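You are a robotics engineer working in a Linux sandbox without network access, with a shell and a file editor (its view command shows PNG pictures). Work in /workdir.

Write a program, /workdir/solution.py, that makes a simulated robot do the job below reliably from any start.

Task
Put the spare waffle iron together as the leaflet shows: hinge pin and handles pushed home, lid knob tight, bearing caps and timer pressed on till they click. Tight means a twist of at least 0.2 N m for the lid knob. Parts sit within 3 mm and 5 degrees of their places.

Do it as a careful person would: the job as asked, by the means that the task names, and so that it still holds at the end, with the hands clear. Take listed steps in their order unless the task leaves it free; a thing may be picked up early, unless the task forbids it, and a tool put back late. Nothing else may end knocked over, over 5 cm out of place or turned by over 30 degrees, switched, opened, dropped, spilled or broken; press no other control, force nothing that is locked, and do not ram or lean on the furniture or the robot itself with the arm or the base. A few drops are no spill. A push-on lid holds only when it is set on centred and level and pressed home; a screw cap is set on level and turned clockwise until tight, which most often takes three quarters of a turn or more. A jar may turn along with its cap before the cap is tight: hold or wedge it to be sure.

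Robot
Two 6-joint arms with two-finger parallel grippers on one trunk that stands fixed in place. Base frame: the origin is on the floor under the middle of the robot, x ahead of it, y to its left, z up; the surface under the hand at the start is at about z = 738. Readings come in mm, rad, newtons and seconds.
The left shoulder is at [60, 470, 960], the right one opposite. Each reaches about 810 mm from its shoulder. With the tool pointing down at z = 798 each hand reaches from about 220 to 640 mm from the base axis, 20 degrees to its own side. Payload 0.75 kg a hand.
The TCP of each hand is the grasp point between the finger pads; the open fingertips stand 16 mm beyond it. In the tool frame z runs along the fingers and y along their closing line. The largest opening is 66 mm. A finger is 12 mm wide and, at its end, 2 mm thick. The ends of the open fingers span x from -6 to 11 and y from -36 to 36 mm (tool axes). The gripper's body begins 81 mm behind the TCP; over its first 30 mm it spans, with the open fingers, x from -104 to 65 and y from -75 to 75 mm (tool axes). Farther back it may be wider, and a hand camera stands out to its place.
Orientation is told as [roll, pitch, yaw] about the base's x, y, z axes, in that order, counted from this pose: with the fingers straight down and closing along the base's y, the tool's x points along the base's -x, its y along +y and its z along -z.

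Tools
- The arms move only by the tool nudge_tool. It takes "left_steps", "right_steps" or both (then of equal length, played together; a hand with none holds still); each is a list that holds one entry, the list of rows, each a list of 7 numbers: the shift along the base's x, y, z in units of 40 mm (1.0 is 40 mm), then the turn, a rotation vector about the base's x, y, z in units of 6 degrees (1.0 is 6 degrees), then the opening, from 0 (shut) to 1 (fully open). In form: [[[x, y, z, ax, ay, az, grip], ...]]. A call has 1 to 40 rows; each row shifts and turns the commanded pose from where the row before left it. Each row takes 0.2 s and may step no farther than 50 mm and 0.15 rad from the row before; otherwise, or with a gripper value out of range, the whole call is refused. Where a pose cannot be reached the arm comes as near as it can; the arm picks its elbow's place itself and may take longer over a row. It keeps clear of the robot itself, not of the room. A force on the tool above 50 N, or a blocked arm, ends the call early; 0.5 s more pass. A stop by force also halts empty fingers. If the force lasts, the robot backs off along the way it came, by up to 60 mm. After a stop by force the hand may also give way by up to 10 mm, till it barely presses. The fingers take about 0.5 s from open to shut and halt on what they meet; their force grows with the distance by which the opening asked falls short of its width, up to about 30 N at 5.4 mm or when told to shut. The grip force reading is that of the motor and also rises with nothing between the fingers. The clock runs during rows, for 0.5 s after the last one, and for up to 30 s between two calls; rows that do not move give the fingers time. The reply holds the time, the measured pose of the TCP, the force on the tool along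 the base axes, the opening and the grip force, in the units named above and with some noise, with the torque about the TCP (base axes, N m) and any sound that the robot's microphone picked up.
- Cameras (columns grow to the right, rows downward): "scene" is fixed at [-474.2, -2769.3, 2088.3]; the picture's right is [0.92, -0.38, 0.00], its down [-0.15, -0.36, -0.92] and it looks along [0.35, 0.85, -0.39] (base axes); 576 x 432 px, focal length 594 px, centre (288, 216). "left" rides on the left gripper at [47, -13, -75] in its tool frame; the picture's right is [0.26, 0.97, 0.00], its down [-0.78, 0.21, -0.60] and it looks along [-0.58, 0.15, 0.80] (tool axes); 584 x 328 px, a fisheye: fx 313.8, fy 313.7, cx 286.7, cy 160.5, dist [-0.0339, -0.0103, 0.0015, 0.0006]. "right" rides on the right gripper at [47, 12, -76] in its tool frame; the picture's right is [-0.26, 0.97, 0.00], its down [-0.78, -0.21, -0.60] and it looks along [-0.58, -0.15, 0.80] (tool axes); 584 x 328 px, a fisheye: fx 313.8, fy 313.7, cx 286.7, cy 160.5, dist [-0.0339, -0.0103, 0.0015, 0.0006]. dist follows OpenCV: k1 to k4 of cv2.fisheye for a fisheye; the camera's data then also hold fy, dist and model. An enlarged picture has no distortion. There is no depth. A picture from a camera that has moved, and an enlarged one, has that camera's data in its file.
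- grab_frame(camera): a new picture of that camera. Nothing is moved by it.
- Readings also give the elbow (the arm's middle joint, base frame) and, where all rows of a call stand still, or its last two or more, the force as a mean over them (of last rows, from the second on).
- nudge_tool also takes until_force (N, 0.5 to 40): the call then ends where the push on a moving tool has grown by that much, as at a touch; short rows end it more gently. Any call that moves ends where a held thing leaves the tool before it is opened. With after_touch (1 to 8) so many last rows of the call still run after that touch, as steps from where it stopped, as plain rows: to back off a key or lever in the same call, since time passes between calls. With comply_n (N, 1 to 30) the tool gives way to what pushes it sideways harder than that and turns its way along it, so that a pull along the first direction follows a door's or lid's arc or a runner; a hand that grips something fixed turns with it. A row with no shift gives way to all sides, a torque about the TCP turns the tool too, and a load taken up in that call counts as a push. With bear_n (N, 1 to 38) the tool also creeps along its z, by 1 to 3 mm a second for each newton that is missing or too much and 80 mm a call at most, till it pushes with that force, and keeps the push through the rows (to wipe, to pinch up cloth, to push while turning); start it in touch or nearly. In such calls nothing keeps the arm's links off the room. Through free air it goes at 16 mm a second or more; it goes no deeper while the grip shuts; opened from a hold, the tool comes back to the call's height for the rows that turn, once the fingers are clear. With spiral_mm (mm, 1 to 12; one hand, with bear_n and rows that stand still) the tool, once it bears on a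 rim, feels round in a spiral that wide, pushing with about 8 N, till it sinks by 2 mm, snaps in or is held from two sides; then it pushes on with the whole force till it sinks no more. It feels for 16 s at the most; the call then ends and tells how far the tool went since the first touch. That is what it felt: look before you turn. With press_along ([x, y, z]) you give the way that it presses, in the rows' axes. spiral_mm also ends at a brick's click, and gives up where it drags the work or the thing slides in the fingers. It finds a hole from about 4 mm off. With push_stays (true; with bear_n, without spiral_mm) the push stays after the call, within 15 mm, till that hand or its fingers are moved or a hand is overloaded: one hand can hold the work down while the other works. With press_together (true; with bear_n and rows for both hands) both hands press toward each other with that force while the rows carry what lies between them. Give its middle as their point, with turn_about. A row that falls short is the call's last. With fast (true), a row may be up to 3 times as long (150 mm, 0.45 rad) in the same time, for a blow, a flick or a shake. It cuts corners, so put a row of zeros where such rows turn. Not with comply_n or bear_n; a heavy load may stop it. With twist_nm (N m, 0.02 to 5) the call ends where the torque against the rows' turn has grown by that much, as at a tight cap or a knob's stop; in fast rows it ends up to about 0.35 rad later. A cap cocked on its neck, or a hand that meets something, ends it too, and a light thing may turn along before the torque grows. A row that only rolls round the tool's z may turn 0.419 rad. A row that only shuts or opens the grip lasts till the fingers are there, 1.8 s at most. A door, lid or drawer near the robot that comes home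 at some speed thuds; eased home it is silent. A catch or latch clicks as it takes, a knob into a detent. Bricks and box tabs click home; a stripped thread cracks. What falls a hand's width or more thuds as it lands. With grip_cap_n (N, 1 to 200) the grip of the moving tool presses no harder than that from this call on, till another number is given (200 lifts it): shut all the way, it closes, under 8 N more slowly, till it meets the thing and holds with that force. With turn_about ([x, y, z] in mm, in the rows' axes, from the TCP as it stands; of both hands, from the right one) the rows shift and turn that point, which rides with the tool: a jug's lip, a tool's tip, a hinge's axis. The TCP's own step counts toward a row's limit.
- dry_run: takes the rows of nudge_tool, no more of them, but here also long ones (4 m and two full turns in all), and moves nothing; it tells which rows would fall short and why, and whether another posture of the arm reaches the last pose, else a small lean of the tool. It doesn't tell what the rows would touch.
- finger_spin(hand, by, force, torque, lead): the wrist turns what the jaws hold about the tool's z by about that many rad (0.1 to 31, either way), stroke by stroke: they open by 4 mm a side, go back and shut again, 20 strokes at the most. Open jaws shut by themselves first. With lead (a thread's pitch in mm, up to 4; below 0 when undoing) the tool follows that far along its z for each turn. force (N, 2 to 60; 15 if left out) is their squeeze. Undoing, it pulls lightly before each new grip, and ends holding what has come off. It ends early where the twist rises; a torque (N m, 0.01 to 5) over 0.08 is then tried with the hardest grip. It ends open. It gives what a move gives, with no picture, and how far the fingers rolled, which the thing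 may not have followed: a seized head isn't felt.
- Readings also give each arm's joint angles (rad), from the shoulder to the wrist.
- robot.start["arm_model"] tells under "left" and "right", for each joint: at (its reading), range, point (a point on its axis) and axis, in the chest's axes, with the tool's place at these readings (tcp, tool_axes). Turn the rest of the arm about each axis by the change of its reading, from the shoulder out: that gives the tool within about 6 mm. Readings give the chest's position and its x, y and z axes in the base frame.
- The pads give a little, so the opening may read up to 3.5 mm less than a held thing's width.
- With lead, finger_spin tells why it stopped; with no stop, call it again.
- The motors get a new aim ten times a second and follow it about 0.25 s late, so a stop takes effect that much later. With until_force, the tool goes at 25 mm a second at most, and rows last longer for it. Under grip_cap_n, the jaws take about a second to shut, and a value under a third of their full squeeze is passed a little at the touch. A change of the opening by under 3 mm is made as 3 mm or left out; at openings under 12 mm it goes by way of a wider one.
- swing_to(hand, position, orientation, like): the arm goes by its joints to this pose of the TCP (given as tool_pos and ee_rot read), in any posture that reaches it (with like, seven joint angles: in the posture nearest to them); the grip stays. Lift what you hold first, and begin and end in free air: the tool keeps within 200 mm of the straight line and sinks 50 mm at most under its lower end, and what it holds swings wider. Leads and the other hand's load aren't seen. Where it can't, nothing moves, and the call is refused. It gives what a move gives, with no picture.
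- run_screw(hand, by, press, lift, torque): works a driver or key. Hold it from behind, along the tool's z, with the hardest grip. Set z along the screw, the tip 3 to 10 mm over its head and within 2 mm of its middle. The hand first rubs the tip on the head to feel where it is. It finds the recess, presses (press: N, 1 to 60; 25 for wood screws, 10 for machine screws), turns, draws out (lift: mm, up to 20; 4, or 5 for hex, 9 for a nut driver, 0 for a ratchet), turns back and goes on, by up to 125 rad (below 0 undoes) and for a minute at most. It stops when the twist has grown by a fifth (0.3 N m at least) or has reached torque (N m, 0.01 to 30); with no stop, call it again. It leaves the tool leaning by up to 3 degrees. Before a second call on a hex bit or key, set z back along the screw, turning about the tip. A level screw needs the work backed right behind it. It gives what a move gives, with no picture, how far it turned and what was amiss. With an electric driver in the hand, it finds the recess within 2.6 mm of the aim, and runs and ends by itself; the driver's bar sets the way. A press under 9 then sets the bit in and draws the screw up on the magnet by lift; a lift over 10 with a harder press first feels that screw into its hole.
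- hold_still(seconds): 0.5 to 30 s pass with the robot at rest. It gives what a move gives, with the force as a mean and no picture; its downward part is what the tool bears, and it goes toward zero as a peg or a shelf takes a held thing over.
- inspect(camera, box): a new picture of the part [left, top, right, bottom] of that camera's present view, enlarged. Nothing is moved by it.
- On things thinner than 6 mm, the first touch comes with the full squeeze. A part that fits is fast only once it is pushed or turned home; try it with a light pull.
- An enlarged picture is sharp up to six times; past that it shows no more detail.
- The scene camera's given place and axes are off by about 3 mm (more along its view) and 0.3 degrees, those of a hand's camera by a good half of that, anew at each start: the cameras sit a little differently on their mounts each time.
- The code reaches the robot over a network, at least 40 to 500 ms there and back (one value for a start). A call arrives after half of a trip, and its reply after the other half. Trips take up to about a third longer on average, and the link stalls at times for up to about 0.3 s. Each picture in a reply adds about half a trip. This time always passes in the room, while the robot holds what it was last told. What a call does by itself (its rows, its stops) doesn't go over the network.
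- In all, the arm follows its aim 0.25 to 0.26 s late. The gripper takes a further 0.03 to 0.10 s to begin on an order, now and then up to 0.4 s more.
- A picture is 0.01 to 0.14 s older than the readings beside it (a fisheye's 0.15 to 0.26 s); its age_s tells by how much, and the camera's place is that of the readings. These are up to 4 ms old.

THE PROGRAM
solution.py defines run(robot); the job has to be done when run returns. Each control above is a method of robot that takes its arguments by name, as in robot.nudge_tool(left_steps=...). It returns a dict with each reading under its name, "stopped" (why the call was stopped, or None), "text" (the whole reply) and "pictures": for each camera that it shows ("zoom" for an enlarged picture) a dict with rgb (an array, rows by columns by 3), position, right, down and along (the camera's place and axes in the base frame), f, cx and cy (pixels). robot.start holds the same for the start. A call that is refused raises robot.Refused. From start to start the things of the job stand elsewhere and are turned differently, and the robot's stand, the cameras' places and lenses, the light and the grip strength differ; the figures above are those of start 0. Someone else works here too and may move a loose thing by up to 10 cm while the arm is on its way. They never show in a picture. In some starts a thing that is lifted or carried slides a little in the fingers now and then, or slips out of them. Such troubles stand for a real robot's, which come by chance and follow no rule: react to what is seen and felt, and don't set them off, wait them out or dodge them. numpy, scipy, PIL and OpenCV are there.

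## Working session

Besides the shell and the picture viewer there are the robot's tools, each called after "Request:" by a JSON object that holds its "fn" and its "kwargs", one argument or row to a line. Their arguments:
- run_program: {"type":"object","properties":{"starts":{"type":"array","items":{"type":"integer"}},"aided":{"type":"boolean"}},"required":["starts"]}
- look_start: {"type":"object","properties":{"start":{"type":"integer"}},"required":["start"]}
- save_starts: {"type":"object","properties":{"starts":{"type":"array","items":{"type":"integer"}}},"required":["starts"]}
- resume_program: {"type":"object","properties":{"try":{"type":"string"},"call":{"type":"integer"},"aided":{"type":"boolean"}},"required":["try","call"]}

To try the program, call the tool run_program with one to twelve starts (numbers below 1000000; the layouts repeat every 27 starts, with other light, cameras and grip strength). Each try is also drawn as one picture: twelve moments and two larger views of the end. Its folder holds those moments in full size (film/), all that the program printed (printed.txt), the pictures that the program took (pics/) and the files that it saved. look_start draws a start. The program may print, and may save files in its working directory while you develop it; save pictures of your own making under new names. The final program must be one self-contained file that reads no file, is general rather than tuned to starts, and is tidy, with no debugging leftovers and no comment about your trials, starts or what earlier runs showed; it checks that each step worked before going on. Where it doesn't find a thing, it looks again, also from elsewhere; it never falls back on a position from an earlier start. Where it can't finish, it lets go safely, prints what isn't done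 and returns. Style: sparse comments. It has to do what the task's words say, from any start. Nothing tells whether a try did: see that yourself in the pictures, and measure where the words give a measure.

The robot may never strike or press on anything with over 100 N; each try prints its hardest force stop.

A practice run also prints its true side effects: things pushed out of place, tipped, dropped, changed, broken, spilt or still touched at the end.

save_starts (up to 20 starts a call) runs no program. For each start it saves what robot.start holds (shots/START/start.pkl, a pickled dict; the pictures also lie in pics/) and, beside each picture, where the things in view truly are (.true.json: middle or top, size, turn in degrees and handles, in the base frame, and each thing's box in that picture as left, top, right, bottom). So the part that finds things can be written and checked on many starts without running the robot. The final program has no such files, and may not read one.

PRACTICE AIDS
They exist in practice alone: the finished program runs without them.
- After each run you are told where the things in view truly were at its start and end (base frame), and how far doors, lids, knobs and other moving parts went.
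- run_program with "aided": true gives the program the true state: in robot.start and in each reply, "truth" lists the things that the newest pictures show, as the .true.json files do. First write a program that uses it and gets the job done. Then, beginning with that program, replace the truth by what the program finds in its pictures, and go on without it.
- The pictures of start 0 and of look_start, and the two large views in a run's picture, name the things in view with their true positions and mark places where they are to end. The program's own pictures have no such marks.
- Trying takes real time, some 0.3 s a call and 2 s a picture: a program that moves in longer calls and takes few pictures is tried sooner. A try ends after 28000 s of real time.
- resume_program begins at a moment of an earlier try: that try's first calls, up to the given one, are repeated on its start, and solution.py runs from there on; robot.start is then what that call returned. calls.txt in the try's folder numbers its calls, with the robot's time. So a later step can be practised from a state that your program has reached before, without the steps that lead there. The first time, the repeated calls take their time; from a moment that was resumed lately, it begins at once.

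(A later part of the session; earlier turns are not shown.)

```bash
cd /workdir; cat src/k_table.py src/l_fit.py
```

```text
# ---------------------------------------------------------------- making room, and drawing the frame within reach

WORK_X, WORK_Y = 372, -130
CELL = 5.0
BACKS = {HANDLE: presses_on((0, 0, 23), EX, 34, 50), PIN: presses_on((0, -28, 23), EY, 16, 50)}


class Workplace(Hands):
    def plan_table(self):
        """The table reaches at least as far as the parts on it; the frame is to come to its near edge."""
        self.frame, self.housing, self.lid = (self.of_kind(kind)[0] for kind in (FRAME, HOUSING, LID))
        self.axes = flat(*self.frame.local[:2, 3], 0, yaw_of(self.frame.local))
        P = apply(inv(self.axes), np.vstack([apply(p.local, p.kind.coarse) for p in self.parts]))[:, :2]
        self.low, self.high, self.staged = P.min(0), P.max(0), np.eye(4)
        y = min(0, max(self.low[1] + 106, apply(inv(self.axes), (WORK_X, WORK_Y + 150, 0))[1]))
        for work_y in WORK_Y - np.arange(0, 81, 20):
            x = (work_y - apply(self.axes, (0, y, 0))[1]) / self.axes[1, 0]
            self.lay_lanes(0, 0, x, y)
            if self.housing_places():
                break
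        self.under_handles = apply(self.axes @ flat(x, y, 0), crust(corners((170, 262), pm(38), (0, 10)), 8.0))

    def lay_lanes(self, x0, y0, x, y):
        self.stops = [vec(x0, y), vec(x, y)]
        self.lanes = [(vec(x0 - 170, y - 105), vec(x0 + 170, max(y, y0) + 105)),
                      (vec(min(x, x0) - 170, y - 105), vec(max(x, x0) + 170, y + 105))]

    def footprint(self, kind, local):
        return thinned(apply(inv(self.axes) @ local, kind.coarse)[:, :2], 8.0)

    def from_lanes(self, P):
        return np.min([np.linalg.norm(P - np.clip(P, low, high), axis=-1) for low, high in self.lanes]
                      + [np.full(P.shape[:-1], 999.0)], axis=0)

    def covers(self, part, points):
        P = apply(part.pose(), part.kind.coarse)
        return cKDTree(points[:, :2]).query(P[:, :2])[0].min() < 20

    def in_lane(self, part):
        return (self.from_lanes(self.footprint(part.kind, part.local)).min() < 14
                or part.kind in SMALL and part.kind is not BLOCK and self.covers(part, self.under_handles))

    def spots(self, part, rests, apart, ignore=(), also=()):
        """Free poses on the table for a part, each with the room that it has to spare."""
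        origin = self.low - 320
        grid = np.moveaxis(np.indices(((self.high + 320 - origin) / CELL).astype(int)), 0, -1) * CELL + origin
        cells = lambda P: tuple(np.clip(np.round((P - origin) / CELL).astype(int), 0, np.array(grid.shape[:2]) - 1).T)
        empty = np.ones(grid.shape[:2], np.uint8)
        taken = [apply(p.pose(), p.kind.skin) for p in self.parts if p is not part and p not in ignore]
        if part.kind in SMALL and part.kind is not BLOCK:
            taken.append(self.under_handles)
        for pan in self.of_kind(PAN):
            if pan is not part and pan.parent is self.table:
                inward = unit((shoulder("right") - pan.centre()) * (1, 1, 0))
                taken.append(apply(pan.pose(), PAN.skin) + inward * np.clip(outreach("right", pan.pose()) - 590, 0, 110))
        for P in taken + [self.leaflet, *also]:
            empty[cells(apply(inv(self.axes), P)[:, :2])] = 0
        room = np.minimum(cv2.distanceTransform(empty, cv2.DIST_L2, 5) * CELL - apart, self.from_lanes(grid) - 22)
        on_table = np.minimum(grid - self.low, self.high - grid).min(-1) - 12
        middles = grid[::2, ::2][on_table[::2, ::2] > 0]
        found = []
        for rest in rests:
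            P = apply(rest, part.kind.coarse)
            spare = np.full(len(middles), 99.0)
            for field, points in ((room, P), (on_table, P[P[:, 2] < 12])):
                for p in thinned(points[:, :2], 8.0 if part.kind in SMALL else 16.0):
                    spare = np.minimum(spare, field[cells(middles + p)])
            found += [(s, self.axes @ shifted(rest, (*m, 0))) for s, m in zip(spare, middles) if s > 0]
        return found

    def draw_nearer(self, part):
        """Drags a part that lies crosswise and far off towards the shoulder, with the fingertips on its back."""
        arm, grip = self.handiest(self.arms, part, BACKS[part.kind])
        inward = unit((shoulder(arm.hand) - part.centre()) * (1, 1, 0))
        others = np.vstack([apply(p.pose(), p.kind.coarse) for p in self.parts if p is not part])
        far = 0
        while (far < outreach(arm.hand, part.pose()) - 520 and not self.covers(part, others - inward * (far + 5))
               and arm.joints(shifted(part.pose() @ grip.T, inward * (far + 5))) is not None):
            far += 5
        self.reach_for(arm, part, grip)
        self.advance(arm, lambda: part.pose() @ grip.T, -EZ, 5.0, 3.0)
        start = arm.pose()
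        self.play(arm, [shifted(start, inward * d) for d in range(0, far + 1, 5)], -4 * EZ)
        local = shifted(part.local, (arm.pose() - start)[:3, 3] * (1, 1, 0))
        part.put(self.table, local, lying(local, 6, 6))
        self.relax(arm)
        self.draw_back(arm, grip.opening)
        self.sight(arm, part)

    def shift_to(self, part, arms, places):
        """Brings a part to the best of some (cost, pose on the table)."""
        places = sorted(places, key=lambda p: p[0])
        groups = [[k for k, (_, T) in enumerate(places) if outreach(arm.hand, T) < reach]
                  for arm in arms for reach in (630, 740)]
        places = [(places[k][0], self.table.pose() @ places[k][1])
                  for k in sorted({k for group in groups for k in group[:12] + group[12:400:12]})]
        grips = every_grip(part.kind) + askew_grips(part.kind)
        plan = self.choose(arms, part, grips, places)
        for _ in range(3):
            if plan is None and places and part.kind in BACKS:
                self.draw_nearer(part)
                plan = self.choose(arms, part, grips, places)
        if plan is None:
            raise Trouble(f"no way to move the {part.kind.name}")
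        _, arm, grip, place = plan
        self.take(arm, part, grip)
        self.set_down(arm, inv(self.table.pose()) @ place)

    def parking_places(self, part, also, rest):
        """Poses for a small part where the hand that is to fit it reaches it well."""
        rests = [flat(0, 0, 0, a * DEG) @ rest for a in range(0, 360, 30)]
        at_left = lambda T: apply(inv(self.axes), T[:3, 3])[0] < self.stops[1][0] - 170
        either = part.kind in (BLOCK, CAP) and not any(
            p.fitted or at_left(p.pose()) for p in self.of_kind(part.kind) if p is not part)
        places, posts = [], apply(self.axes @ flat(*self.stops[1], 0), [(-150, 0, 0), (150, 0, 0)])
        for spare, T in self.spots(part, rests, 24 - 2 * min(self.tries, 4), also=also):
            out = (T[:3, 3] - shoulder("left" if either and at_left(T) else "right"))[:2]
            far = np.linalg.norm(out)
            across = abs(unit(out) @ T[:2, 0 if part.kind is PIN else 1]) if part.kind.turns else 0
            cost = max(0, far - 490) / 100 * (1 + across) + max(0, 290 - far) / 40 + max(spare / 40, (8 - spare) / 8)
            places.append((cost + max(0, 120 - np.linalg.norm(posts - T[:3, 3], axis=1).min()) / 40, T))
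        return places

    def park(self, part, also=()):
        """One that lies on its head is first turned onto a side."""
        if part.pose()[2, 2] < -0.5:
            self.shift_to(part, self.arms, self.parking_places(part, also, toppled(part.kind)[0]))
        self.shift_to(part, self.arms, self.parking_places(part, also, UPRIGHT))

    def put_back(self, arm):
        """Lays the held part down where it came from, or else at the nearest free place."""
        part = arm.held
        if arm.touching is not None:
            self.relax(arm)
            self.lift(arm)
        rests = [flat(0, 0, 0, a * DEG) for a in range(0, 360, 20)]
        rate = lambda T: (gap(T, part.rested)[0] / 300
                          + self.stance(arm, self.table.pose() @ T @ inv(part.local), part.kind.weight))
        for k in range(4):
            places = sorted((T for _, T in self.spots(part, rests, 25)[::7]), key=rate) if k else [part.rested]
            try:
                return self.set_down(arm, places[min(10 * k * k - 10 * k, len(places) - 1)])
            except Trouble:
                if arm.held is None or not arm.has_hold() or k == 3:
                    raise

    def loose_small(self):
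        return [p for p in self.parts if p.kind in SMALL and p.parent is self.table]

    def clear_spot(self, wanted):
        for p in self.loose_small():
            if self.covers(p, wanted):
                self.park(p, [wanted])

    def housing_places(self):
        """Both hands reach the housing if its long stem lies at the frame's front left corner."""
        corner = self.axes @ flat(*self.stops[-1] + (-190, -115), 0)
        rests = [flat(0, 0, 0, -a * DEG) for a in (17, 24, 31, 38, 45)]
        return [(np.linalg.norm(apply(T, (250, 0, 0)) - corner[:3, 3]) / 25 + abs(yaw_of(inv(corner) @ T) + 0.54) * 2
                 + max(0, 280 - apply(T, (232, 0, 0))[0]) / 8, T)
                for _, T in self.spots(self.housing, rests, 16, self.loose_small())]

    def move_large(self, part, arm, places):
        if not places:
            raise Trouble(f"no room for the {part.kind.name}")
        best = min(places, key=lambda p: p[0])
        self.clear_spot(apply(best[1], part.kind.skin))
        self.shift_to(part, [arm], [best])

    def lid_places(self):
        rest = flat(0, 0, 0, yaw_of(inv(self.axes) @ self.lid.local))
        return [(np.linalg.norm(T[:3, 3] - self.lid.local[:3, 3]) / 100, T)
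                for _, T in self.spots(self.lid, [rest], 14, self.loose_small())]

    def prepare(self):
        """Clears a lane, and brings the frame through it to where both hands reach all of it."""
        x, y = apply(inv(self.axes), self.frame.local[:3, 3])[:2]
        self.lay_lanes(x, y, *self.stops[1])
        if self.in_lane(self.lid):
            self.move_large(self.lid, self.right, self.lid_places())
        if gap(self.housing.local, self.staged)[0] > 20:
            self.move_large(self.housing, self.left, self.housing_places())
            self.staged = self.housing.local
        while waiting := [p for p in self.loose_small() if self.in_lane(p)]:
            self.park(min(waiting, key=lambda p: p.local[1, 3]))
        if self.lost:
            raise Trouble(f"the {self.lost[0].kind.name} has been moved")
        self.bring_frame()

    def frame_offset(self, stop):
        return apply(self.axes, (*stop, 0)) - self.frame.local[:3, 3]

    def drag_frame(self, arm, stop, press):
        frame, kept, start = self.frame, arm.bias.copy(), arm.pose()
        way = unit(self.frame_offset(stop))
        for _ in range(12):
            left = self.frame_offset(stop)
            if left @ way < 6:
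                break
            was = arm.pose()[:3, 3]
            goal = pose((*(was + unit(left) * min(35, np.linalg.norm(left)))[:2], start[2, 3]), start[:3, :3])
            path = self.line(arm, arm.pose(), goal, 4.0)
            if path is None:
                break
            push = (3 + 0.25 * press) * way - press * EZ
            free = self.send({arm: arm.rows(path, np.linspace(arm.pushing, push, len(path))) + arm.still(2)})
            arm.pushing = push
            self.advanced(arm, lambda: goal, way, 8)
            if free:
                off = arm.q - path[-1]
                arm.bias += 0.5 * off
            frame.local = shifted(frame.local, (arm.pose()[:3, 3] - was) * (1, 1, 0))
            frame.loosen(lying(frame.local, 5, 2.5))
            view = self.picture(arm)
            if not free or not (self.measure_work(view) if frame.fitted else self.measure(view, frame)):
                frame.loosen(lying(frame.local, 12, 4))
                break
        arm.bias = kept
        self.relax(arm)

    def pull_frame(self):
        """Hooks the fingertips behind the fence, and draws the frame to the table's near edge."""
        arm, frame, stop = self.right, self.frame, self.stops[0]
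        grips = [Grip(vec(0, -84 - 7 * np.sin(a), 18 + 7 * np.cos(a) + 5.5 * np.sin(a)), k * EX, rx(a) @ -EZ, 34, 0)
                 for a in np.arange(0, 41, 5) * DEG for k in BOTH]
        grips = [g for g in grips if g.T[1, 0] < 0]
        _, grip = self.handiest([arm], frame, grips, [shifted(frame.pose(), self.frame_offset(stop))])
        self.reach_for(arm, frame, grip)
        self.advance(arm, lambda: frame.pose() @ grip.T, -EZ, 10.0, 6.0)
        self.drag_frame(arm, stop, 12)
        self.glide(arm, shifted(arm.pose(), 15 * EZ), 5)
        self.draw_back(arm, grip.opening)
        self.sight(arm, frame)

    def slide_frame(self, stop, arm=None):
        """Moves the frame sideways by one of its posts."""
        for _ in range(3):
            offset = self.frame_offset(stop)
            if abs(offset @ self.axes[:3, 0]) < 15:
                return
            hand = arm or (self.left if offset[1] > 0 else self.right)
            x = -150 * SIDE[hand.hand]
            grips = grips_at((x, 0, 72), EY, 56, lean=70, play=5) + grips_at((x, 0, 80), EX, 30, 0.3, 70)
            _, grip = self.handiest([hand], self.frame, grips, [shifted(self.frame.pose(), offset)])
            self.reach_for(hand, self.frame, grip)
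            self.set_grip(hand, 0)
            self.drag_frame(hand, stop, 0)
            self.draw_back(hand, grip.opening)
            self.sight(hand, self.frame)

    def bring_frame(self):
        for _ in range(3):
            if self.frame_offset(self.stops[0]) @ self.axes[:3, 1] < -15:
                self.pull_frame()
        self.slide_frame(self.stops[1])
        self.lanes = []

    def frame_to_left(self, within):
        """Draws the frame along the table's edge till its middle is so near the left shoulder."""
        stops = [self.stops[1] - (far, 0) for far in range(0, 140, 5)]
        stop = next((s for s in stops if outreach("left", self.axes @ flat(*s, 0)) < within), stops[-1])
        self.clear_spot(apply(self.axes @ flat(*stop, 0), FRAME.coarse))
        self.slide_frame(stop, self.left)


# ---------------------------------------------------------------- bringing a part to its seat

class Seat:
    """Where a part belongs on its base; it goes in along way for depth mm, of which the hand leaves short."""

    def __init__(self, kind, base, local, depth, way=-EZ, mouth=(0, 0, 0), short=0.0):
        self.kind, self.base, self.local, self.depth, self.short = kind, base, local, depth, short
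        self.local_way, self.mouth, self.part = way, vec(*mouth), None

    def way(self):
        return self.base.pose()[:3, :3] @ self.local_way

    def across(self, angle):
        return rot(angle * self.way()) @ self.base.pose()[:3, :3] @ np.roll(self.local_way, 1)

    def pose(self, out=0.0):
        return shifted(self.base.pose() @ self.local, -out * self.way())

    def spot(self):
        return apply(self.pose(self.depth), self.mouth)

    def tool(self, out=0.0):
        """The pose of the tool that holds the part so far out."""
        return self.pose(out) @ inv(self.part.local)

    def out(self):
        return (self.pose() - self.part.pose())[:3, 3] @ self.way()

    def aside(self, point=(0, 0, 0)):
        off = apply(self.part.pose(), point) - apply(self.pose(), point)
        return off - (off @ self.way()) * self.way()

    def turned(self):
        D = inv(self.pose()) @ self.part.pose()
        yaw = wrap(yaw_of(D), 2 * np.pi / self.kind.turns) if self.kind.turns else 0
        return np.hypot(np.arccos(min(1.0, D[2, 2])), yaw) / DEG

    def holds(self, out, aside=4.0, turned=9.0):
        return self.out() < out and np.linalg.norm(self.aside()) < aside and self.turned() < turned


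class Fitter(Workplace):
    def plan(self, seat, arms, grips):
        places = [(0, T) for T in alike(seat.kind, seat.pose(seat.short))]
        return self.choose(arms, seat.part, grips, places, -(seat.depth - seat.short + 30) * seat.way())

    def relay(self, seat, arms, grips):
        """Lays a part down where a hand can take it straight to its seat."""
        part = seat.part
        yaw, was = yaw_of(inv(self.axes) @ seat.pose()), (part.parent, part.local)
        rests = [flat(0, 0, 0, yaw + a * DEG) for a in ((0, -25, 25, -50, 50) if part.kind.turns else (0,))]
        giver = min(SIDE, key=lambda hand: outreach(hand, part.pose()))
        rate = lambda T: (abs(outreach(arms[0].hand, T) - 450) / 100 + max(0, outreach(giver, T) - 640) / 20
                          + np.linalg.norm((T - part.pose())[:2, 3]) / 400)
        places = sorted(((rate(T) - min(spare, 20) / 40, T) for spare, T in self.spots(part, rests, 25)),
                        key=lambda p: p[0])
        good = []
        for cost, T in places[:600:15]:
            part.parent, part.local = self.table, T
            plan = self.plan(seat, arms, grips)
            part.parent, part.local = was
            if plan is not None:
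                good += [(cost + plan[0], B) for B in alike(part.kind, T)[::1 if part.kind.turns else 4]]
        self.shift_to(part, self.arms, good)

    def fetch(self, seat, arms, grips=None):
        if seat.part.pose()[2, 2] < 0.7:
            self.park(seat.part)
        grips = grips or every_grip(seat.kind)
        plan = self.plan(seat, arms, grips)
        if plan is None or plan[0] > 2.5:
            self.relay(seat, arms, grips)
            plan = self.plan(seat, arms, grips)
        if plan is None:
            raise Trouble(f"no way to bring the {seat.kind.name} to its seat")
        _, arm, grip, place = plan
        seat.local = inv(seat.base.pose()) @ shifted(place, seat.short * seat.way())
        self.take(arm, seat.part, grip)
        return arm

    def watch(self, eye, spot):
        """Brings a free hand to where its camera shows a spot."""
        arm = self.other(eye)
        if eye.watched is not None and np.linalg.norm(eye.watched - spot) < 30:
            return True
        around_spot = spot + 14 * np.vstack([np.eye(3), -np.eye(3)])
        screens = [(hand_shape(arm.width), inv(arm.pose()))] + [
            (p.shape, inv(p.pose())) for p in self.parts if p is not arm.held]
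        for distances in ((230, 290), (360, 440), (540,)):
            rated = []
            for far in distances:
                for k, T in enumerate(self.viewpoints(eye, spot, far, (32, 22, 45))[:40:2]):
                    at = (T @ eye.eye.local)[:3, 3]
                    hidden = np.any([s.hides(apply(B, around_spot + 12 * unit(at - spot)), apply(B, at))
                                     for s, B in screens], axis=0)
                    rated.append((hidden.mean() + 0.02 * k + far / 600, T))
            if self.go_to_any(eye, [T for _, T in sorted(rated, key=lambda r: r[0])]):
                eye.watched = spot
                return True
        return False

    def study(self, arm, seat, sway=0.5):
        """Measures the held part against the work, with both cameras."""
        part = arm.held
        self.doubt_hold(arm, sway * arm.hold.sway)
        seen = work_seen = False
        for view in self.pictures((arm, self.other(arm)), (seat.spot() + part.centre()) / 2, part.kind.field):
            seen |= bool(self.measure(view, part) if seen else self.measure_held(view, arm))
            work_seen |= self.measure_work(view)
        if not (seen and work_seen):
            raise Trouble(f"the {part.kind.name} is not seen against its seat")

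    def look_over(self, arm, part):
        poses = self.viewpoints(arm, part.centre(), 190 + part.shape.size, (55, 40, 70))
        return self.go_to_any(arm, poses[self.belief.dice.randint(8):] + poses)

    def review(self, seat):
        """Measures a part that has been let go against the rest of the work, if need be from other places."""
        part, seen = seat.part, False
        arms = sorted(self.arms, key=lambda a: gap(a.pose(), part.pose())[0])
        self.unsettle()
        for eyes in (arms, arms[:1], arms[1:]):
            if eyes is arms or self.look_over(eyes[0], part):
                for view in self.pictures(eyes, part.centre(), part.kind.field):
                    self.measure_work(view, part)
                    seen |= bool(self.measure(view, part) if seen else self.search(
                        view, [part], lambda k: part.loosen(spread(1, 1, 1, 0.8, 0.8, 0.8) * k * k)))
            if seen:
                return self.report(seat)
        raise self.lose(part)

    def find_work(self):
        for arm in self.arms[::-1] * 2:
            self.unsettle(2)
            if self.look_over(arm, self.frame) and self.measure_work(self.picture(arm), leeways=(3, 8, 20, 40)):
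                return
            self.rest(arm)
        raise Trouble("the frame is not seen")

    def line_up(self, arm, seat):
        at = lambda out: seat.tool(seat.depth + out)
        self.make_way(arm, at(28))
        self.watch(self.other(arm), seat.spot())
        self.study(arm, seat, 1.0)
        if gap(arm.pose(), at(28))[0] > 18:
            self.make_way(arm, at(28))
        self.glide(arm, at(9), 5)
        self.settle(arm, lambda: at(7), 1.0, 3)
        self.study(arm, seat)
        self.glide(arm, at(4), 3)
        arm.touching = seat.base

    def enter(self, arm, seat):
        """Finds the mouth of the seat, if need be in hops around where it is seen."""
        for k in range(14):
            at = lambda out: shifted(seat.tool(seat.depth + out), 0.75 * np.sqrt(k) * seat.across(2.4 * k))
            if k:
                self.relax(arm)
                self.glide(arm, at(4), 2)
                if k % 4 == 1:
                    self.unsettle()
                    self.study(arm, seat, 1.5)
                self.settle(arm, lambda: at(3), 0.6, 2)
            if self.advance(arm, lambda: at(-6), seat.way(), 2.0, near=1.5, step=3.0) < 2.5:
                return True
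        return False

    def wiggle(self, arm, seat):
        """Frees a part that has jammed on its way in."""
        T, pivot = seat.tool(seat.out() - 2), seat.spot() + seat.way() * (seat.depth - seat.out()) / 2
        sides = [seat.across(a) * min(1, a / 2, 2 * np.pi - a / 2) for a in np.arange(1, 25) * np.pi / 6]
        self.play(arm, [pose(pivot, rot(2 * DEG * d)) @ shifted(T, 1.5 * d - pivot) for d in sides], 2 * seat.way())

    def slide_in(self, arm, seat, most_jams=3):
        """Pushes on gently, in stages, as the frame slides on the table under a few newtons."""
        jams, push = 0, 5.0 if seat.local_way[2] else 2.8
        while True:
            aim = seat.short if seat.out() < seat.short + 28 else seat.out() - 20
            self.advance(arm, lambda: seat.tool(aim), seat.way(), push, 0 if aim else 2.0, step=3.5)
            self.unsettle()
            self.study(arm, seat, 1.5)
            self.report(seat)
            if seat.out() < seat.short + (2.0 if seat.local_way[2] else 1.0):
                return True
            if seat.out() > aim + 3 * (aim > seat.short):
                jams += 1
                if jams > most_jams:
                    return False
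                self.wiggle(arm, seat)

    def true_up(self, arm, seat, within, point=(0, 0, 0)):
        """Shifts a part that rests loosely on its seat to the middle of it."""
        arm.borne /= 3
        for _ in range(3):
            self.relax(arm)
            self.study(arm, seat, 1.0)
            self.report(seat)
            off = seat.aside(point)
            if np.linalg.norm(off) < within:
                break
            goal = shifted(arm.pose(), -off)
            self.advance(arm, lambda: goal, -unit(off), 3.0, near=0.4, step=1.5)
            self.unsettle(0.5)

    def back_out(self, arm, seat):
        self.relax(arm)
        arm.borne = seat.kind.weight
        self.glide(arm, shifted(arm.pose(), (seat.out() - seat.depth - 15) * seat.way()), 3)
        arm.touching = None
        self.unsettle(3)

    def release(self, arm, seat):
        out = 0 if seat.local_way[2] else seat.out()
        local = shifted(seat.local, -out * seat.local_way)
        seat.part.fitted = True
        self.let_go(arm, seat.base, local, spread(*1.5 + 2 * np.abs(seat.local_way), 2, 2, 2))
        self.review(seat)

    def install(self, seat, arms, go_in, grips=None):
        """Fetches the part, brings it in by go_in(arm) and lets go of it."""
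        if seat.part.fitted:
            return self.review(seat)
        arm = self.fetch(seat, arms, grips)
        try:
            for _ in range(3):
                self.line_up(arm, seat)
                if go_in(arm):
                    return self.release(arm, seat)
                self.back_out(arm, seat)
            raise Trouble(f"the {seat.kind.name} does not go in")
        except Trouble:
            if arm.held and arm.touching:
                if not arm.has_hold():
                    return self.release(arm, seat)
                self.back_out(arm, seat)
            raise

    def report(self, seat):
        pass

    def press(self, seat, presses, force):
        """Presses a part down with the fingertips till it clicks."""
        arm, grip = self.handiest(self.arms, seat.part, presses)
        clicks = self.clicks
        self.reach_for(arm, seat.part, grip)
        if self.clicks == clicks:
            self.advance(arm, lambda: seat.pose() @ grip.T, -EZ, force, force)
        self.relax(arm)
        self.draw_back(arm, grip.opening)
        seat.part.put(seat.base, seat.local, spread(0.6, 0.6, 1.0, 2, 2, 1))

    def poke(self, arm, seat, face):
        """Pushes a part to its stop with the tips of the shut fingers."""
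        _, grip = self.handiest([arm], seat.part, pokes_at(face - 5 * seat.local_way, seat.local_way))
        self.reach_for(arm, seat.part, grip)
        self.advance(arm, lambda: seat.pose(-7) @ grip.T, seat.way(), 2.8, step=3.0)
        self.relax(arm)
        self.glide(arm, shifted(arm.pose(), -8 * seat.way()), 4)
        self.draw_back(arm, 0)
        seat.part.put(seat.base, seat.local, spread(*0.8 + 3 * np.abs(seat.local_way), 2, 2, 2))
        self.review(seat)
```

```bash
cd /workdir; cat src/j_hands.py src/f_arm.py
```

```text
# ---------------------------------------------------------------- taking hold and putting down

PAD, TIP = vec(3, 0, 9), vec(3.4, 0, 16)


class Grip:
    """A pose of the tool in a part's axes; slant: the part turns so far as the fingers shut."""

    def __init__(self, point, closing, approach, width, cost, play=8.0, slant=0.0, sway=1.0):
        R = np.array([np.cross(closing, approach), closing, approach]).T
        self.shut = pose(point - R @ PAD, R)
        self.T = pose(point - rz(slant) @ R @ PAD, rz(slant) @ R)
        self.width, self.cost, self.slant, self.sway = width, cost, slant, sway
        self.opening, self.gap = min(66.0, width + 2 * play), 0.0 if play else 3.0


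def grips_at(point, closing, width, cost=0.0, lean=50, **how):
    closing = unit(closing)
    return [Grip(vec(*point), k * closing, rot(closing * a) @ -EZ, width, cost, **how)
            for a in np.arange(-lean, min(lean + 1, 180), 10) * DEG for k in BOTH]


def pokes_at(point, way):
    """Poses in which the shut fingers meet an upright face with the corner of their tips."""
    found = []
    for lean in (20, 30, 40, 50):
        for k in BOTH:
            closing, approach = k * np.cross(way, EZ), np.sin(lean * DEG) * way - np.cos(lean * DEG) * EZ
            R = np.array([np.cross(closing, approach), closing, approach]).T
            corner = TIP + 5 * np.sign(R[:, 0] @ way) * EX
            found.append(Grip(point + R @ (PAD - corner), closing, approach, 0, abs(lean - 40) / 40, play=0))
    return found


def presses_on(point, closing, opening, lean=20):
    """Poses in which the tips of the parted fingers stand on a level face."""
    return [Grip(vec(*point) + g.T[:3, :3] @ (PAD - TIP), g.T[:3, 1], g.T[:3, 2], opening, 2 * (1 + g.T[2, 2]), play=0)
            for g in grips_at(point, closing, opening, lean=lean)]


def around(step):
    return [vec(np.cos(a), np.sin(a), 0) for a in np.arange(0, 360, step) * DEG]


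def every_grip(kind):
    if kind is PAN:
        return [g for k in BOTH for g in
                grips_at((0, k * 88.5, 24), EY, 3) + grips_at((k * 99, 0, 11.5), EX, 2, 0.3)
                + grips_at((k * 99, 25, 11.5), EX, 2, 0.6) + grips_at((k * 99, -25, 11.5), EX, 2, 0.6)]
    if kind is HOUSING:
        return [g for u in around(15) if u[0] > 0.6 and abs(u[1]) > 0.3
                for g in grips_at(92.2 * u + 15 * EZ, u, 5.5, 0.5 * abs(u[1]), 20, sway=4)]
    if kind is EARED:
        return [g for k in BOTH for g in grips_at((0, 106 * k, 15), EX, 28, lean=30, sway=2)] + [
            g for u in around(10) if abs(u[0]) > 0.3
            for g in grips_at(84 * u + 26 * EZ, u, 6, 1.6 - abs(u[1]), 40, play=6, sway=2)]
    if kind is BOSSED:
        return [g for u in around(15)[:12] for g in grips_at((0, 0, 26), u, 22, play=10)]
    if kind is LID:
        return grips_at((48, 0, 43), EY, 22.6, lean=30)
    if kind is BLOCK:
        return grips_at((0, 0, 27), EY, 38, lean=180) + grips_at((0, 0, 23), EX, 24, 0.25, 180)
    if kind is CAP:
        return grips_at((0, 0, 22), EY, 49, lean=180, play=7) + grips_at((0, 0, 33), EX, 31, 0.8, 180)
    if kind is PIN:
        return grips_at((0, -32, 11), EX, 20, lean=180)
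    if kind is KNOB:
        return [g for u in around(30)[:6] for g in grips_at((0, 0, 14), u, 30, lean=180)]
    if kind is TIMER:
        return grips_at((0, 0, 13), EY, 36, lean=180) + grips_at((0, 0, 13), EX, 48, 0.3, 180, play=7)
    return grips_at((10, 0, 11), EY, 24, lean=180)


def spin_grips():
    """Grips on the knob that put its axis on that of the wrist."""
    return [Grip(12.5 * EZ + 2.6 * np.cross(u, -EZ), u, -EZ, 30, 0) for u in around(30)]


def askew_grips(kind):
    """Rough grips on a long part that is too far off to be met squarely."""
    if kind not in (HANDLE, PIN):
        return []
    point, closing, width = ((0, 0, 11), EY, 24) if kind is HANDLE else ((0, -30, 11), EX, 20)
    return [g for slant in (-35, -20, 20, 35)
            for g in grips_at(point, closing, width, 0.5 + abs(slant) / 40, play=21, slant=slant * DEG, sway=4)]


class Hands(Finder):
    tries = 0

    def stance(self, arm, T, weight=0.0):
        """How awkward a pose of the tool is; infinite if it is out of reach."""
        q = arm.joints(T) if T[2, 2] < -0.1 else None
        if q is None:
            return np.inf
        return (0.7 * np.arccos(max(-1.0, min(1.0, -T[2, 2]))) + 0.2 * abs(q[3]) + 0.08 * abs(q[5])
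                + 1.5 * max(0, 0.95 - q[2]) + 2 * max(0, 0.55 - q[4])
                + 0.6 * max(0, arm.effort(q, weight) - STRAIN))

    def worst_stance(self, arm, poses, weight=0.0):
        """The worst stance on a way; infinite also if the wrist would have to turn past its stop."""
        worst = max(self.stance(arm, T, weight) for T in poses)
        if worst < np.inf and np.any(np.abs(np.diff([arm.joints(T)[5] for T in poses])) > 2.5):
            return np.inf
        return worst

    def choose(self, arms, part, grips, places, way=45 * EZ):
        """The handiest (cost, arm, grip, place) to bring a part to one of the (cost, pose) places, or None."""
        rooms, best = {}, (np.inf,)

        def free(arm, grip, at, *without):
            if (arm, without) not in rooms:
                rooms[arm, without] = Room(self, arm, False, without)
            return rooms[arm, without].clearance(arm.joints(at), grip.opening) > 1.0

        picks = []
        for arm in arms:
            for grip in grips:
                T = part.pose() @ grip.T
                cost = grip.cost + self.stance(arm, T, part.kind.weight)
                if cost < np.inf and arm.joints(T @ pose(-55 * EZ)) is not None:
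                    picks.append((cost, arm, grip))
        for first, arm, grip in sorted(picks, key=lambda p: p[0]):
            if first >= best[0] or not free(arm, grip, part.pose() @ grip.T):
                continue
            ends = []
            for extra, place in places:
                if first + extra < best[0]:
                    T = place @ grip.shut
                    cost = first + extra + max(self.stance(arm, B, part.kind.weight) for B in (T, shifted(T, way)))
                    if cost < np.inf and arm.effort(arm.joints(T), part.kind.weight) < STRENGTH:
                        ends.append((cost, place))
            for cost, place in sorted(ends, key=lambda e: e[0])[:6]:
                if cost < best[0] and free(arm, grip, place @ grip.shut, part):
                    best = cost, arm, grip, place
        return best if len(best) > 1 else None

    def handiest(self, arms, part, grips, poses=()):
        """The best (arm, grip) for a part that is to pass through the given poses."""
        rooms = {arm: Room(self, arm, partner=False) for arm in arms}
        rated = [(g.cost + self.worst_stance(arm, [T @ g.T for T in (part.pose(), *poses)]), arm, g)
                 for arm in arms for g in grips]
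        for cost, arm, grip in sorted(rated, key=lambda r: r[0]):
            T = part.pose() @ grip.T
            if cost < np.inf and arm.joints(T @ pose(-55 * EZ)) is not None:
                if rooms[arm].clearance(arm.joints(T @ pose(-grip.gap * EZ)), grip.opening) > 0.5:
                    return arm, grip
        raise Trouble(f"no hand gets at the {part.kind.name}")

    def make_way(self, arm, T):
        """Brings the tool to T, with the other arm out of the way if need be."""
        try:
            if Room(self, arm).from_partner(arm.joints(T)) < 18:
                raise Trouble("the other hand is there")
            self.travel(arm, T)
        except Trouble:
            if arm.held and not arm.has_hold():
                raise
            self.rest(self.other(arm))
            self.travel(arm, T)

    def sight(self, arm, part):
        """Measures a part that lies before the hand, and what is around it; returns how far it has moved."""
        view, was = self.picture(arm), part.pose()
        if part.fitted:
            self.unsettle()
            self.measure_work(view)
        else:
            loosen = lambda much: part.loosen(lying(part.local, 2.5 * much, 2.5 * much))
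            loosen(1)
            if not self.search(view, [part], loosen):
                raise self.lose(part)
            self.measure_all(view, part)
        return gap(was, part.pose())[0]

    def reach_for(self, arm, part, grip):
        at = lambda back: part.pose() @ grip.T @ pose(-back * EZ)
        self.make_way(arm, at(55))
        if self.sight(arm, part) > 18:
            raise Trouble(f"the {part.kind.name} has moved")
        arm.grip = grip.opening / 66
        self.glide(arm, at(30), 6)
        self.settle(arm, lambda: at(26), 1.5, 3)
        self.glide(arm, at(5), 6)
        arm.touching = part
        self.advance(arm, lambda: at(0), at(0)[:3, 2], 4.0, near=1.0)

    def grasp(self, arm, part, grip):
        self.set_grip(arm, 0)
        arm.hold, arm.slipped = grip, False
        if not arm.has_hold() or arm.width > grip.width + 4:
            self.draw_back(arm, grip.opening)
            raise Trouble(f"the fingers missed the {part.kind.name}")
        off = inv(part.pose() @ grip.T @ pose(PAD)) @ arm.pose() @ pose(PAD)
        off = pose(off[:3, 3] * (1, 0, 1), ry(rotvec(off[:3, :3])[1]))
        part.put(arm, pose(PAD) @ inv(grip.shut @ pose(PAD) @ off), np.zeros((6, 6)))
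        arm.held = part
        self.doubt_hold(arm, grip.sway)

    def doubt_hold(self, arm, much):
        part = arm.held
        part.loosen(seen_from(inv(part.local) @ pose(PAD), spread(0.8, 0.25, 0.8, 0.8, 1.5, 0.6) * much ** 2))

    def laid_like(self, part, local):
        """Where a part lies on the table, given that it rests on the same face as at local."""
        lies = inv(self.table.pose()) @ part.pose()
        return pose((*lies[:2, 3], local[2, 3]), rz(yaw_of(lies @ inv(local))) @ local[:3, :3])

    def slide_nearer(self, arm, ease):
        """Slides the held part over the table to where the shoulder lifts it with ease."""
        T, things, weight = arm.pose(), Room(self, arm).things, arm.held.kind.weight
        P = apply(T, np.vstack([self.load_of(arm), hand_points(arm.width)]))
        apart, inward = min(12, nearest(things, P, 20).min() - 1), unit((shoulder(arm.hand) - T[:3, 3]) * (1, 1, 0))
        found = [(max(arm.effort(arm.q, weight), ease), 0 * EZ)]
        for angle in np.arange(-60, 61, 15) * DEG:
            for far in range(10, 200, 10):
                shift = far * rz(angle) @ inward
                q = arm.joints(shifted(T, shift), 0.15)
                if q is None or nearest(things, P + shift, 20).min() < apart:
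                    break
                found.append((max(arm.effort(q, weight), ease) + far / 500, shift))
        shift = min(found, key=lambda f: f[0])[1]
        if any(shift):
            self.glide(arm, shifted(T, shift), 5)

    def lift(self, arm, height=30):
        part, ease = arm.held, EASE - 0.4 * min(self.tries, 3)
        if part.pose()[2, 3] < self.table.pose()[2, 3] + 8 and arm.effort(arm.q, part.kind.weight) > ease:
            self.slide_nearer(arm, ease)
        if gap(self.table.pose() @ part.rested, part.pose())[0] < 130:
            part.rested = self.laid_like(part, part.rested)
        arm.borne, arm.borne_at, arm.touching = part.kind.weight, apply(part.local, part.kind.centre), None
        self.glide(arm, self.raised(arm, arm.pose(), height), 6)

    def measure_held(self, view, arm):
        if not arm.has_hold():
            raise Trouble(f"the {arm.held.kind.name} slipped out")
        return self.search(view, [arm.held], lambda much: self.doubt_hold(arm, much))

    def take(self, arm, part, grip):
        self.reach_for(arm, part, grip)
        if part.parent is self.table:
            part.rested = part.local
        self.grasp(arm, part, grip)
        self.lift(arm)
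        self.doubt_hold(arm, grip.sway)
        self.measure_held(self.picture(arm), arm)

    def advance(self, arm, goal, way, most, firm=0.0, near=0.5, step=4.0):
        """Moves along way till goal() is near and holds against firm newtons, or pushing with most is in vain.

        Returns how far off the goal still is.
        """
        off = lambda: goal()[:3, 3] - arm.pose()[:3, 3]
        force, was, trim, clicks, soft = 0.0, 0.0, np.zeros(3), self.clicks, arm.softness(way)
        for _ in range(45):
            before = off() @ way
            if before < near and (was >= firm or before < -4):
                break
            lead = np.clip(before + 0.3, 0.5, 2.0 if force > 1.5 else step)
            path = self.line(arm, arm.pose(), shifted(goal(), (lead - before) * way + trim), 2.0)
            if path is None:
                break
            path += [path[-1]] * int(abs(force - was) / 3)
            push = np.outer(np.linspace(was, force, len(path) + 1)[1:], way)
            if not self.send({arm: arm.rows(path, push) + arm.still(1)}):
                self.get_in_step(arm)
                was = 0.0
                break
            was, gain = force, before - off() @ way
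            self.advanced(arm, goal, way, force)
            aside = off() - (off() @ way) * way
            trim = 0.85 * trim + 0.6 * unit(aside) * max(0, np.linalg.norm(aside) - 0.4)
            trim *= min(1, 2.5 / (np.linalg.norm(trim) + 1e-9))
            stalled = gain < 0.35 * lead
            if self.clicks > clicks or stalled and force >= most:
                break
            if stalled or off() @ way < near:
                force = min(most, force + min(2.0, 2.5 / soft) + 0.35 * force)
            else:
                force = max(0, force - max(0, gain - lead) / soft)
        arm.pushing, arm.eased = was * way, arm.joints(shifted(goal(), -(off() @ way) * way), 0.0)
        return off() @ way

    def advanced(self, arm, goal, way, force):
        pass

    def relax(self, *arms):
        """Stops pushing, and stays where the tool is."""
        count = 1 + int(max(np.linalg.norm(arm.pushing) for arm in arms) / 4)
        fading, plans = np.linspace(1, 0, count + 1)[1:], {}
        for arm in arms:
            arm.side[1:3] = 0
            arm.last = arm.q if arm.eased is None else (arm.q + arm.eased) / 2
            plans[arm] = arm.rows([arm.last] * count, np.outer(fading, arm.pushing)) + arm.still(1)
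            arm.pushing = np.zeros(3)
        self.send(plans)

    def let_go(self, arm, base, local, cov):
        part = arm.held
        arm.borne = 0.0
        self.relax(arm)
        part.put(base, local, cov)
        arm.held = None
        self.draw_back(arm, arm.hold.opening)

    def draw_back(self, arm, opening):
        self.set_grip(arm, opening)
        self.glide(arm, arm.pose() @ pose(-30 * EZ), 5)
        arm.touching, arm.grip = None, 1.0
        self.glide(arm, arm.pose() @ pose(-25 * EZ), 8)

    def set_down(self, arm, local):
        """Puts the held part on the table and measures where it lies."""
        part = arm.held
        at = lambda up: shifted(self.table.pose() @ local, up * EZ) @ inv(part.local)
        self.make_way(arm, at(30))
        self.doubt_hold(arm, 1.5)
        self.measure_held(self.picture(arm), arm)
        self.glide(arm, at(8), 6)
        arm.touching = self.table
        self.advance(arm, lambda: at(0), -EZ, 6.0, 2.0)
        local, held = self.laid_like(part, local), part.local
        self.let_go(arm, self.table, local, lying(local, 2.0, 2.0))
        try:
            self.sight(arm, part)
        except Trouble:
            self.shed(arm, part, held)
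            raise

    def shed(self, arm, part, held):
        """Strips off a part that has come along on a finger, by setting it down again and moving on past it."""
        view, opened = self.picture(arm), (arm.width - arm.hold.width) / 2 * EY
        fit = max((Fit(view, part.shape, inv(arm.eye.local) @ shifted(held, k * opened), spread(2, 2, 2, 3, 3, 3))
                   .best(self.belief.dice) for k in BOTH), key=Fit.worth)
        if fit.worth() > 0.55:
            T = shifted(arm.pose(), (part.pose() - arm.eye.pose() @ fit.C)[:3, 3])
            self.glide(arm, shifted(T, 6 * EZ), 6)
            arm.touching = self.table
            self.advance(arm, lambda: shifted(T, -14 * EZ), -EZ, 6.0)
            self.relax(arm)
            self.draw_back(arm, 66)


# ---------------------------------------------------------------- the arms

DRAG, DRAG_BY_LOAD = vec(0.1, 0.27, 0.1, 0.14, 0.15, 0.14) * DEG, vec(0, 0.06, 0.06, 0, 0, 0) * DEG
GIVE = vec(0.88, 0.23, 0.23, 0.85, 0.9, 3.0) * DEG
SAG = vec(0, 0.65, 0.6, 0, 0, 0)
EASE, STRAIN, STRENGTH = 10.0, 10.5, 11.0
Q_MID = vec(0.5, 0.3, 1.5, 0, 1.2, 0)
DRIFT = spread(0.45, 0.45, 0.45, 0.08, 0.08, 0.08)
FINGER = np.array([(-1.6, 0, 16), (8.5, 0, 16), (8.5, 1.3, 16), (-1.6, 1.3, 16), (18, 5, -34), (18, 25, -34),
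                   (-29, 7, -60), (-29, 25, -60), (18, 7, -60), (18, 25, -60)])
KNUCKLE = np.array([(21 + 11 * np.cos(a), y, 11 * np.sin(a) - 46) for a in np.arange(12) * np.pi / 6 for y in (5, 26)]
                   + [(x, y, -66) for x in (-28, 24) for y in (6, 30)])


def corners(x, y, z):
    return np.array([(a, b, c) for a in x for b in y for c in z], float)


def crust(points, step):
    """Points all over the convex hull of some corners."""
    found = []
    for a, b, c in points[ConvexHull(points).simplices]:
        n = int(1.5 * np.linalg.norm([b - a, c - a, c - b], axis=1).max() / step) + 1
        i, j = np.nonzero(np.add.outer(np.arange(n + 1), np.arange(n + 1)) <= n)
        found.append(a + np.outer(i / n, b - a) + np.outer(j / n, c - a))
    return thinned(np.vstack(found), step)


JAW = [FINGER, KNUCKLE, corners((-26, 22), (5, 40), (-95, -64))]
PALM = [corners((-30, 25), pm(63), (-102, -74)), corners(pm(28), pm(32), (-220, -100)),
        corners((-112, -58), pm(22), (-137, -92)), corners((-60, -28), pm(20), (-137, -105)),
        corners((25, 66), pm(26), (-102, -64))]
JAW_POINTS = np.vstack([crust(FINGER, 3.0)[crust(FINGER, 3.0)[:, 2] > -15]] + [crust(P, 9.0) for P in JAW])
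PALM_POINTS = np.vstack([crust(P, 18.0) for P in PALM])
JAW_SOLIDS, PALM_SOLIDS = [hull(P) for P in JAW], [hull(P) for P in PALM]


def hand_points(width):
    jaw = JAW_POINTS + EY * width / 2
    return np.vstack([jaw, jaw * (1, -1, 1), PALM_POINTS])


def hand_shape(width):
    s = Shape(1)
    for body in PALM_SOLIDS:
        s.solid(body)
    for body in JAW_SOLIDS:
        for k in BOTH:
            s.solid(Convex(body.n * (1, k, 1), body.d + body.n[:, 1] * width / 2))
    return s


def finger_edges(width):
    s = Shape(1.5)
    for k in BOTH:
        back, front, outer, heel, brow = [(x, k * (y + width / 2), z) for x, y, z in (
            (-1.62, -0.13, 16), (8.45, -0.13, 16), (8.45, 1.14, 16), (-23.5, 5.94, -45), (15.65, 18.96, -22))]
        s.line(front, back, (0, -k, 0), EZ, weight=3)
        s.line(back, heel, (0, -k, 0), (-1, 0, 0.15))
        s.line(outer, brow, (0, k, 0.4), (1, 0, 0.25))
    return s.done()


def from_platform(P):
    """Distances from the slab that carries the arms."""
    return np.linalg.norm(np.maximum(P[:, ::2] - (178, 838), 0), axis=1)


def from_body(hand, T):
    P = apply(T, PALM_POINTS)
    return min(from_platform(P).min(), np.linalg.norm((P - shoulder(hand))[:, :2], axis=1).min() - 35)


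def read_pose(reply, hand):
    roll, pitch, yaw = reply[hand + "_ee_rot"]
    return pose(reply[hand + "_tool_pos"], rz(yaw) @ ry(pitch) @ rx(roll) @ DOWN)


class Arm:
    """One arm: where its tool truly is, and the rows that bring it somewhere in spite of play and sag."""

    def __init__(self, hand, start, belief):
        self.hand, self.belief = hand, belief
        self.errors = np.zeros(36)
        deviation = np.r_[vec(1.5, 0.6, 0.6, 3.5, 2.5, 4) * DEG, np.full(6, 0.25 * DEG),
                          vec(0, 0.03, 0.08, 0.3, 0.3, 0) * DEG, 5, 5, 5, np.full(3, 0.35 * DEG),
                          0.8, 0.8, 0.8, np.full(3, 0.1 * DEG), np.sqrt(np.diag(DRIFT))]
        belief.add(self, np.diag(deviation ** 2))
        self.held = self.hold = self.touching = self.eased = self.watched = self.q = None
        self.borne, self.borne_at, self.slipped = 0.0, np.zeros(3), False
        self.grip, self.bias, self.side, self.pushing = 1.0, np.zeros(6), np.zeros(6), np.zeros(3)
        self.note(start)
        self.lose_track()
        self.given_mount = inv(read_pose(start, hand)) @ Camera(start["pictures"][hand]).T
        self.lens = Camera(start["pictures"][hand])
        self.eye = Body(belief, self, self.given_mount, spread(1.8, 1.8, 1.8, 0.17, 0.17, 0.17))
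        self.fingers = Body(belief, self, np.eye(4), np.zeros((6, 6)))

    def note(self, reply):
        q = np.delete(np.array(reply[self.hand + "_joint angles"], float), 2)
        finer = joints_for(self.hand, read_pose(reply, self.hand))
        if finer is not None and np.abs(finer - q).max() < 0.004:
            q = finer
        if self.q is not None:
            far, turned = gap(forward(self.hand, q), forward(self.hand, self.q))
            kept = np.exp(-far / 200 - turned / 1.5)
            self.errors[30:] *= kept
            self.belief.fade(slice(self.at.stop - 6, self.at.stop), kept, (1 - kept ** 2) * DRIFT)
        self.q = self.last = q
        self.width = reply[self.hand + "_gripper_width"]
        self.force = np.array(reply.get(self.hand + "_mean force", reply[self.hand + "_contact_force"]))

    def has_hold(self):
        return not self.slipped and self.width > max(self.hold.width - 6, 0.4 * self.hold.width)

    def load(self, q):
        return weight_torques(self.hand, q) + torques(self.hand, q, -EZ * self.borne, self.borne_at)

    def effort(self, q, weight):
        """The torque on the shoulder with a weight in the hand."""
        return weight_torques(self.hand, q)[1] + torques(self.hand, q, -EZ * weight)[1]

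    def _offsets(self, q):
        e = self.errors
        return e[:6] + e[6:12] * (q - Q_MID) + e[12:18] * self.load(q)

    def _ends(self):
        S = pose(shoulder(self.hand))
        return S @ screw(self.errors[18:24]) @ inv(S), screw(self.errors[24:30] + self.errors[30:])

    def pose(self, q=None):
        q = self.q if q is None else q
        base, tool = self._ends()
        return base @ forward(self.hand, q + self._offsets(q)) @ tool

    def joints(self, T, margin=0.05):
        """The readings at which the tool truly is at T, or None."""
        base, tool = self._ends()
        q = joints_for(self.hand, inv(base) @ T @ inv(tool))
        if q is None or margin and T[0, 3] < 420 and from_body(self.hand, T) < 12:
            return None
        q = q - self._offsets(q - self.errors[:6])
        inside = np.all(q > Q_LOW + margin) and np.all(q < Q_HIGH - margin)
        return q if inside and q[2] > 0.3 + margin and q[4] > 0.15 + margin else None

    def slopes(self):
        axes, points, T = arm_axes(self.hand, self.q + self._offsets(self.q))
        J = np.vstack([(np.cross(axes, T[:3, 3] - points) @ T[:3, :3]).T, (axes @ T[:3, :3]).T])
        G = np.zeros((6, len(self.belief.P)))
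        G[:, self.at] = np.hstack([J, J * (self.q - Q_MID), J * self.load(self.q),
                                   adjoint(inv(T) @ pose(shoulder(self.hand))), np.eye(6), np.eye(6)])
        return G

    def shift(self, dx):
        self.errors = self.errors + dx

    def sag(self, q):
        return GIVE * (self.load(q) - (1 - SAG) * weight_torques(self.hand, q))

    def drag(self, q):
        """How far friction lets each joint trail its aim."""
        return DRAG + DRAG_BY_LOAD * np.abs(self.load(q))

    def softness(self, way):
        """How far the tool gives along a direction, in mm for each newton."""
        return 1000 * GIVE @ torques(self.hand, self.q, way) ** 2

    def rows(self, path, push=None):
        """Rows for a list of joint readings; push is a force that the tool is to exert at the end."""
        rows, self.eased = [], None
        for k, q in enumerate(path):
            drag = self.drag(q)
            self.side = np.clip(self.side + (q - self.last) / (0.04 * DEG + 0.1 * drag), -1, 1)
            self.aim = q - self.sag(q) - self.bias + self.side * drag
            if push is not None:
                self.aim = self.aim + GIVE * torques(self.hand, q, push[k])
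            rows += self.rows_to(forward(self.hand, self.aim))
            self.last = q
        return rows

    def rows_to(self, T):
        shift = T[:3, 3] - self.command[:3, 3]
        turn = rotvec(T[:3, :3] @ self.command[:3, :3].T)
        n = int(max(np.linalg.norm(shift) / 48, np.linalg.norm(turn) / 0.145)) + 1
        self.command = T
        return [[*map(float, shift / 40 / n), *map(float, turn / (6 * DEG) / n), self.grip]] * n

    def still(self, count):
        return [[0.0] * 6 + [self.grip]] * count

    def learn(self):
        """After a move through free air: correct the sag by where the joints came to rest."""
        off, drag = self.q - self.aim - self.sag(self.q) - self.bias, self.drag(self.q)
        sliding = np.abs(self.side) > 0.9
        beyond = off - np.clip(off, -drag, drag)
        self.bias += np.where(sliding, 0.5 * (off + self.side * drag + beyond), beyond)
        self.side = np.clip(-(self.q - self.aim - self.sag(self.q) - self.bias) / drag, -1, 1)

    def lose_track(self):
        """After a stop or a seeking move the robot's own aim lies about where the arm is."""
        self.side[:] = 0
        self.aim = self.q - self.sag(self.q) - self.bias
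        self.command, self.in_step = forward(self.hand, self.aim), False

    def limbs(self, q=None):
        elbow, wrist, _ = arm_points(self.hand, self.q if q is None else q)
        return np.vstack([np.linspace(shoulder(self.hand), elbow, 6)[2:], np.linspace(elbow, wrist, 9)[1:]])

    def mask(self, view):
        covered = np.zeros(view.free.shape, np.uint8)
        back = inv(self.eye.local)
        for k in BOTH:
            for piece in (FINGER, KNUCKLE):
                P = apply(back, (piece + EY * self.width / 2) * (1, k, 1))
                P = P[P[:, 2] > 1]
                rim = P[ConvexHull(P[:, :2] / P[:, 2:]).vertices]
                rim = np.concatenate([np.linspace(rim[i - 1], rim[i], 8) for i in range(len(rim))])
                cv2.fillPoly(covered, [np.clip(view.cam.pixels(rim), -9000, 9000).round().astype(np.int32)], 1)
        grow = 2 * int(1.5 + view.cam.f[0] / 300) + 1
        view.free = (cv2.dilate(covered, np.ones((grow, grow))) == 0) & (view.rgb.max(2) > 0)
```

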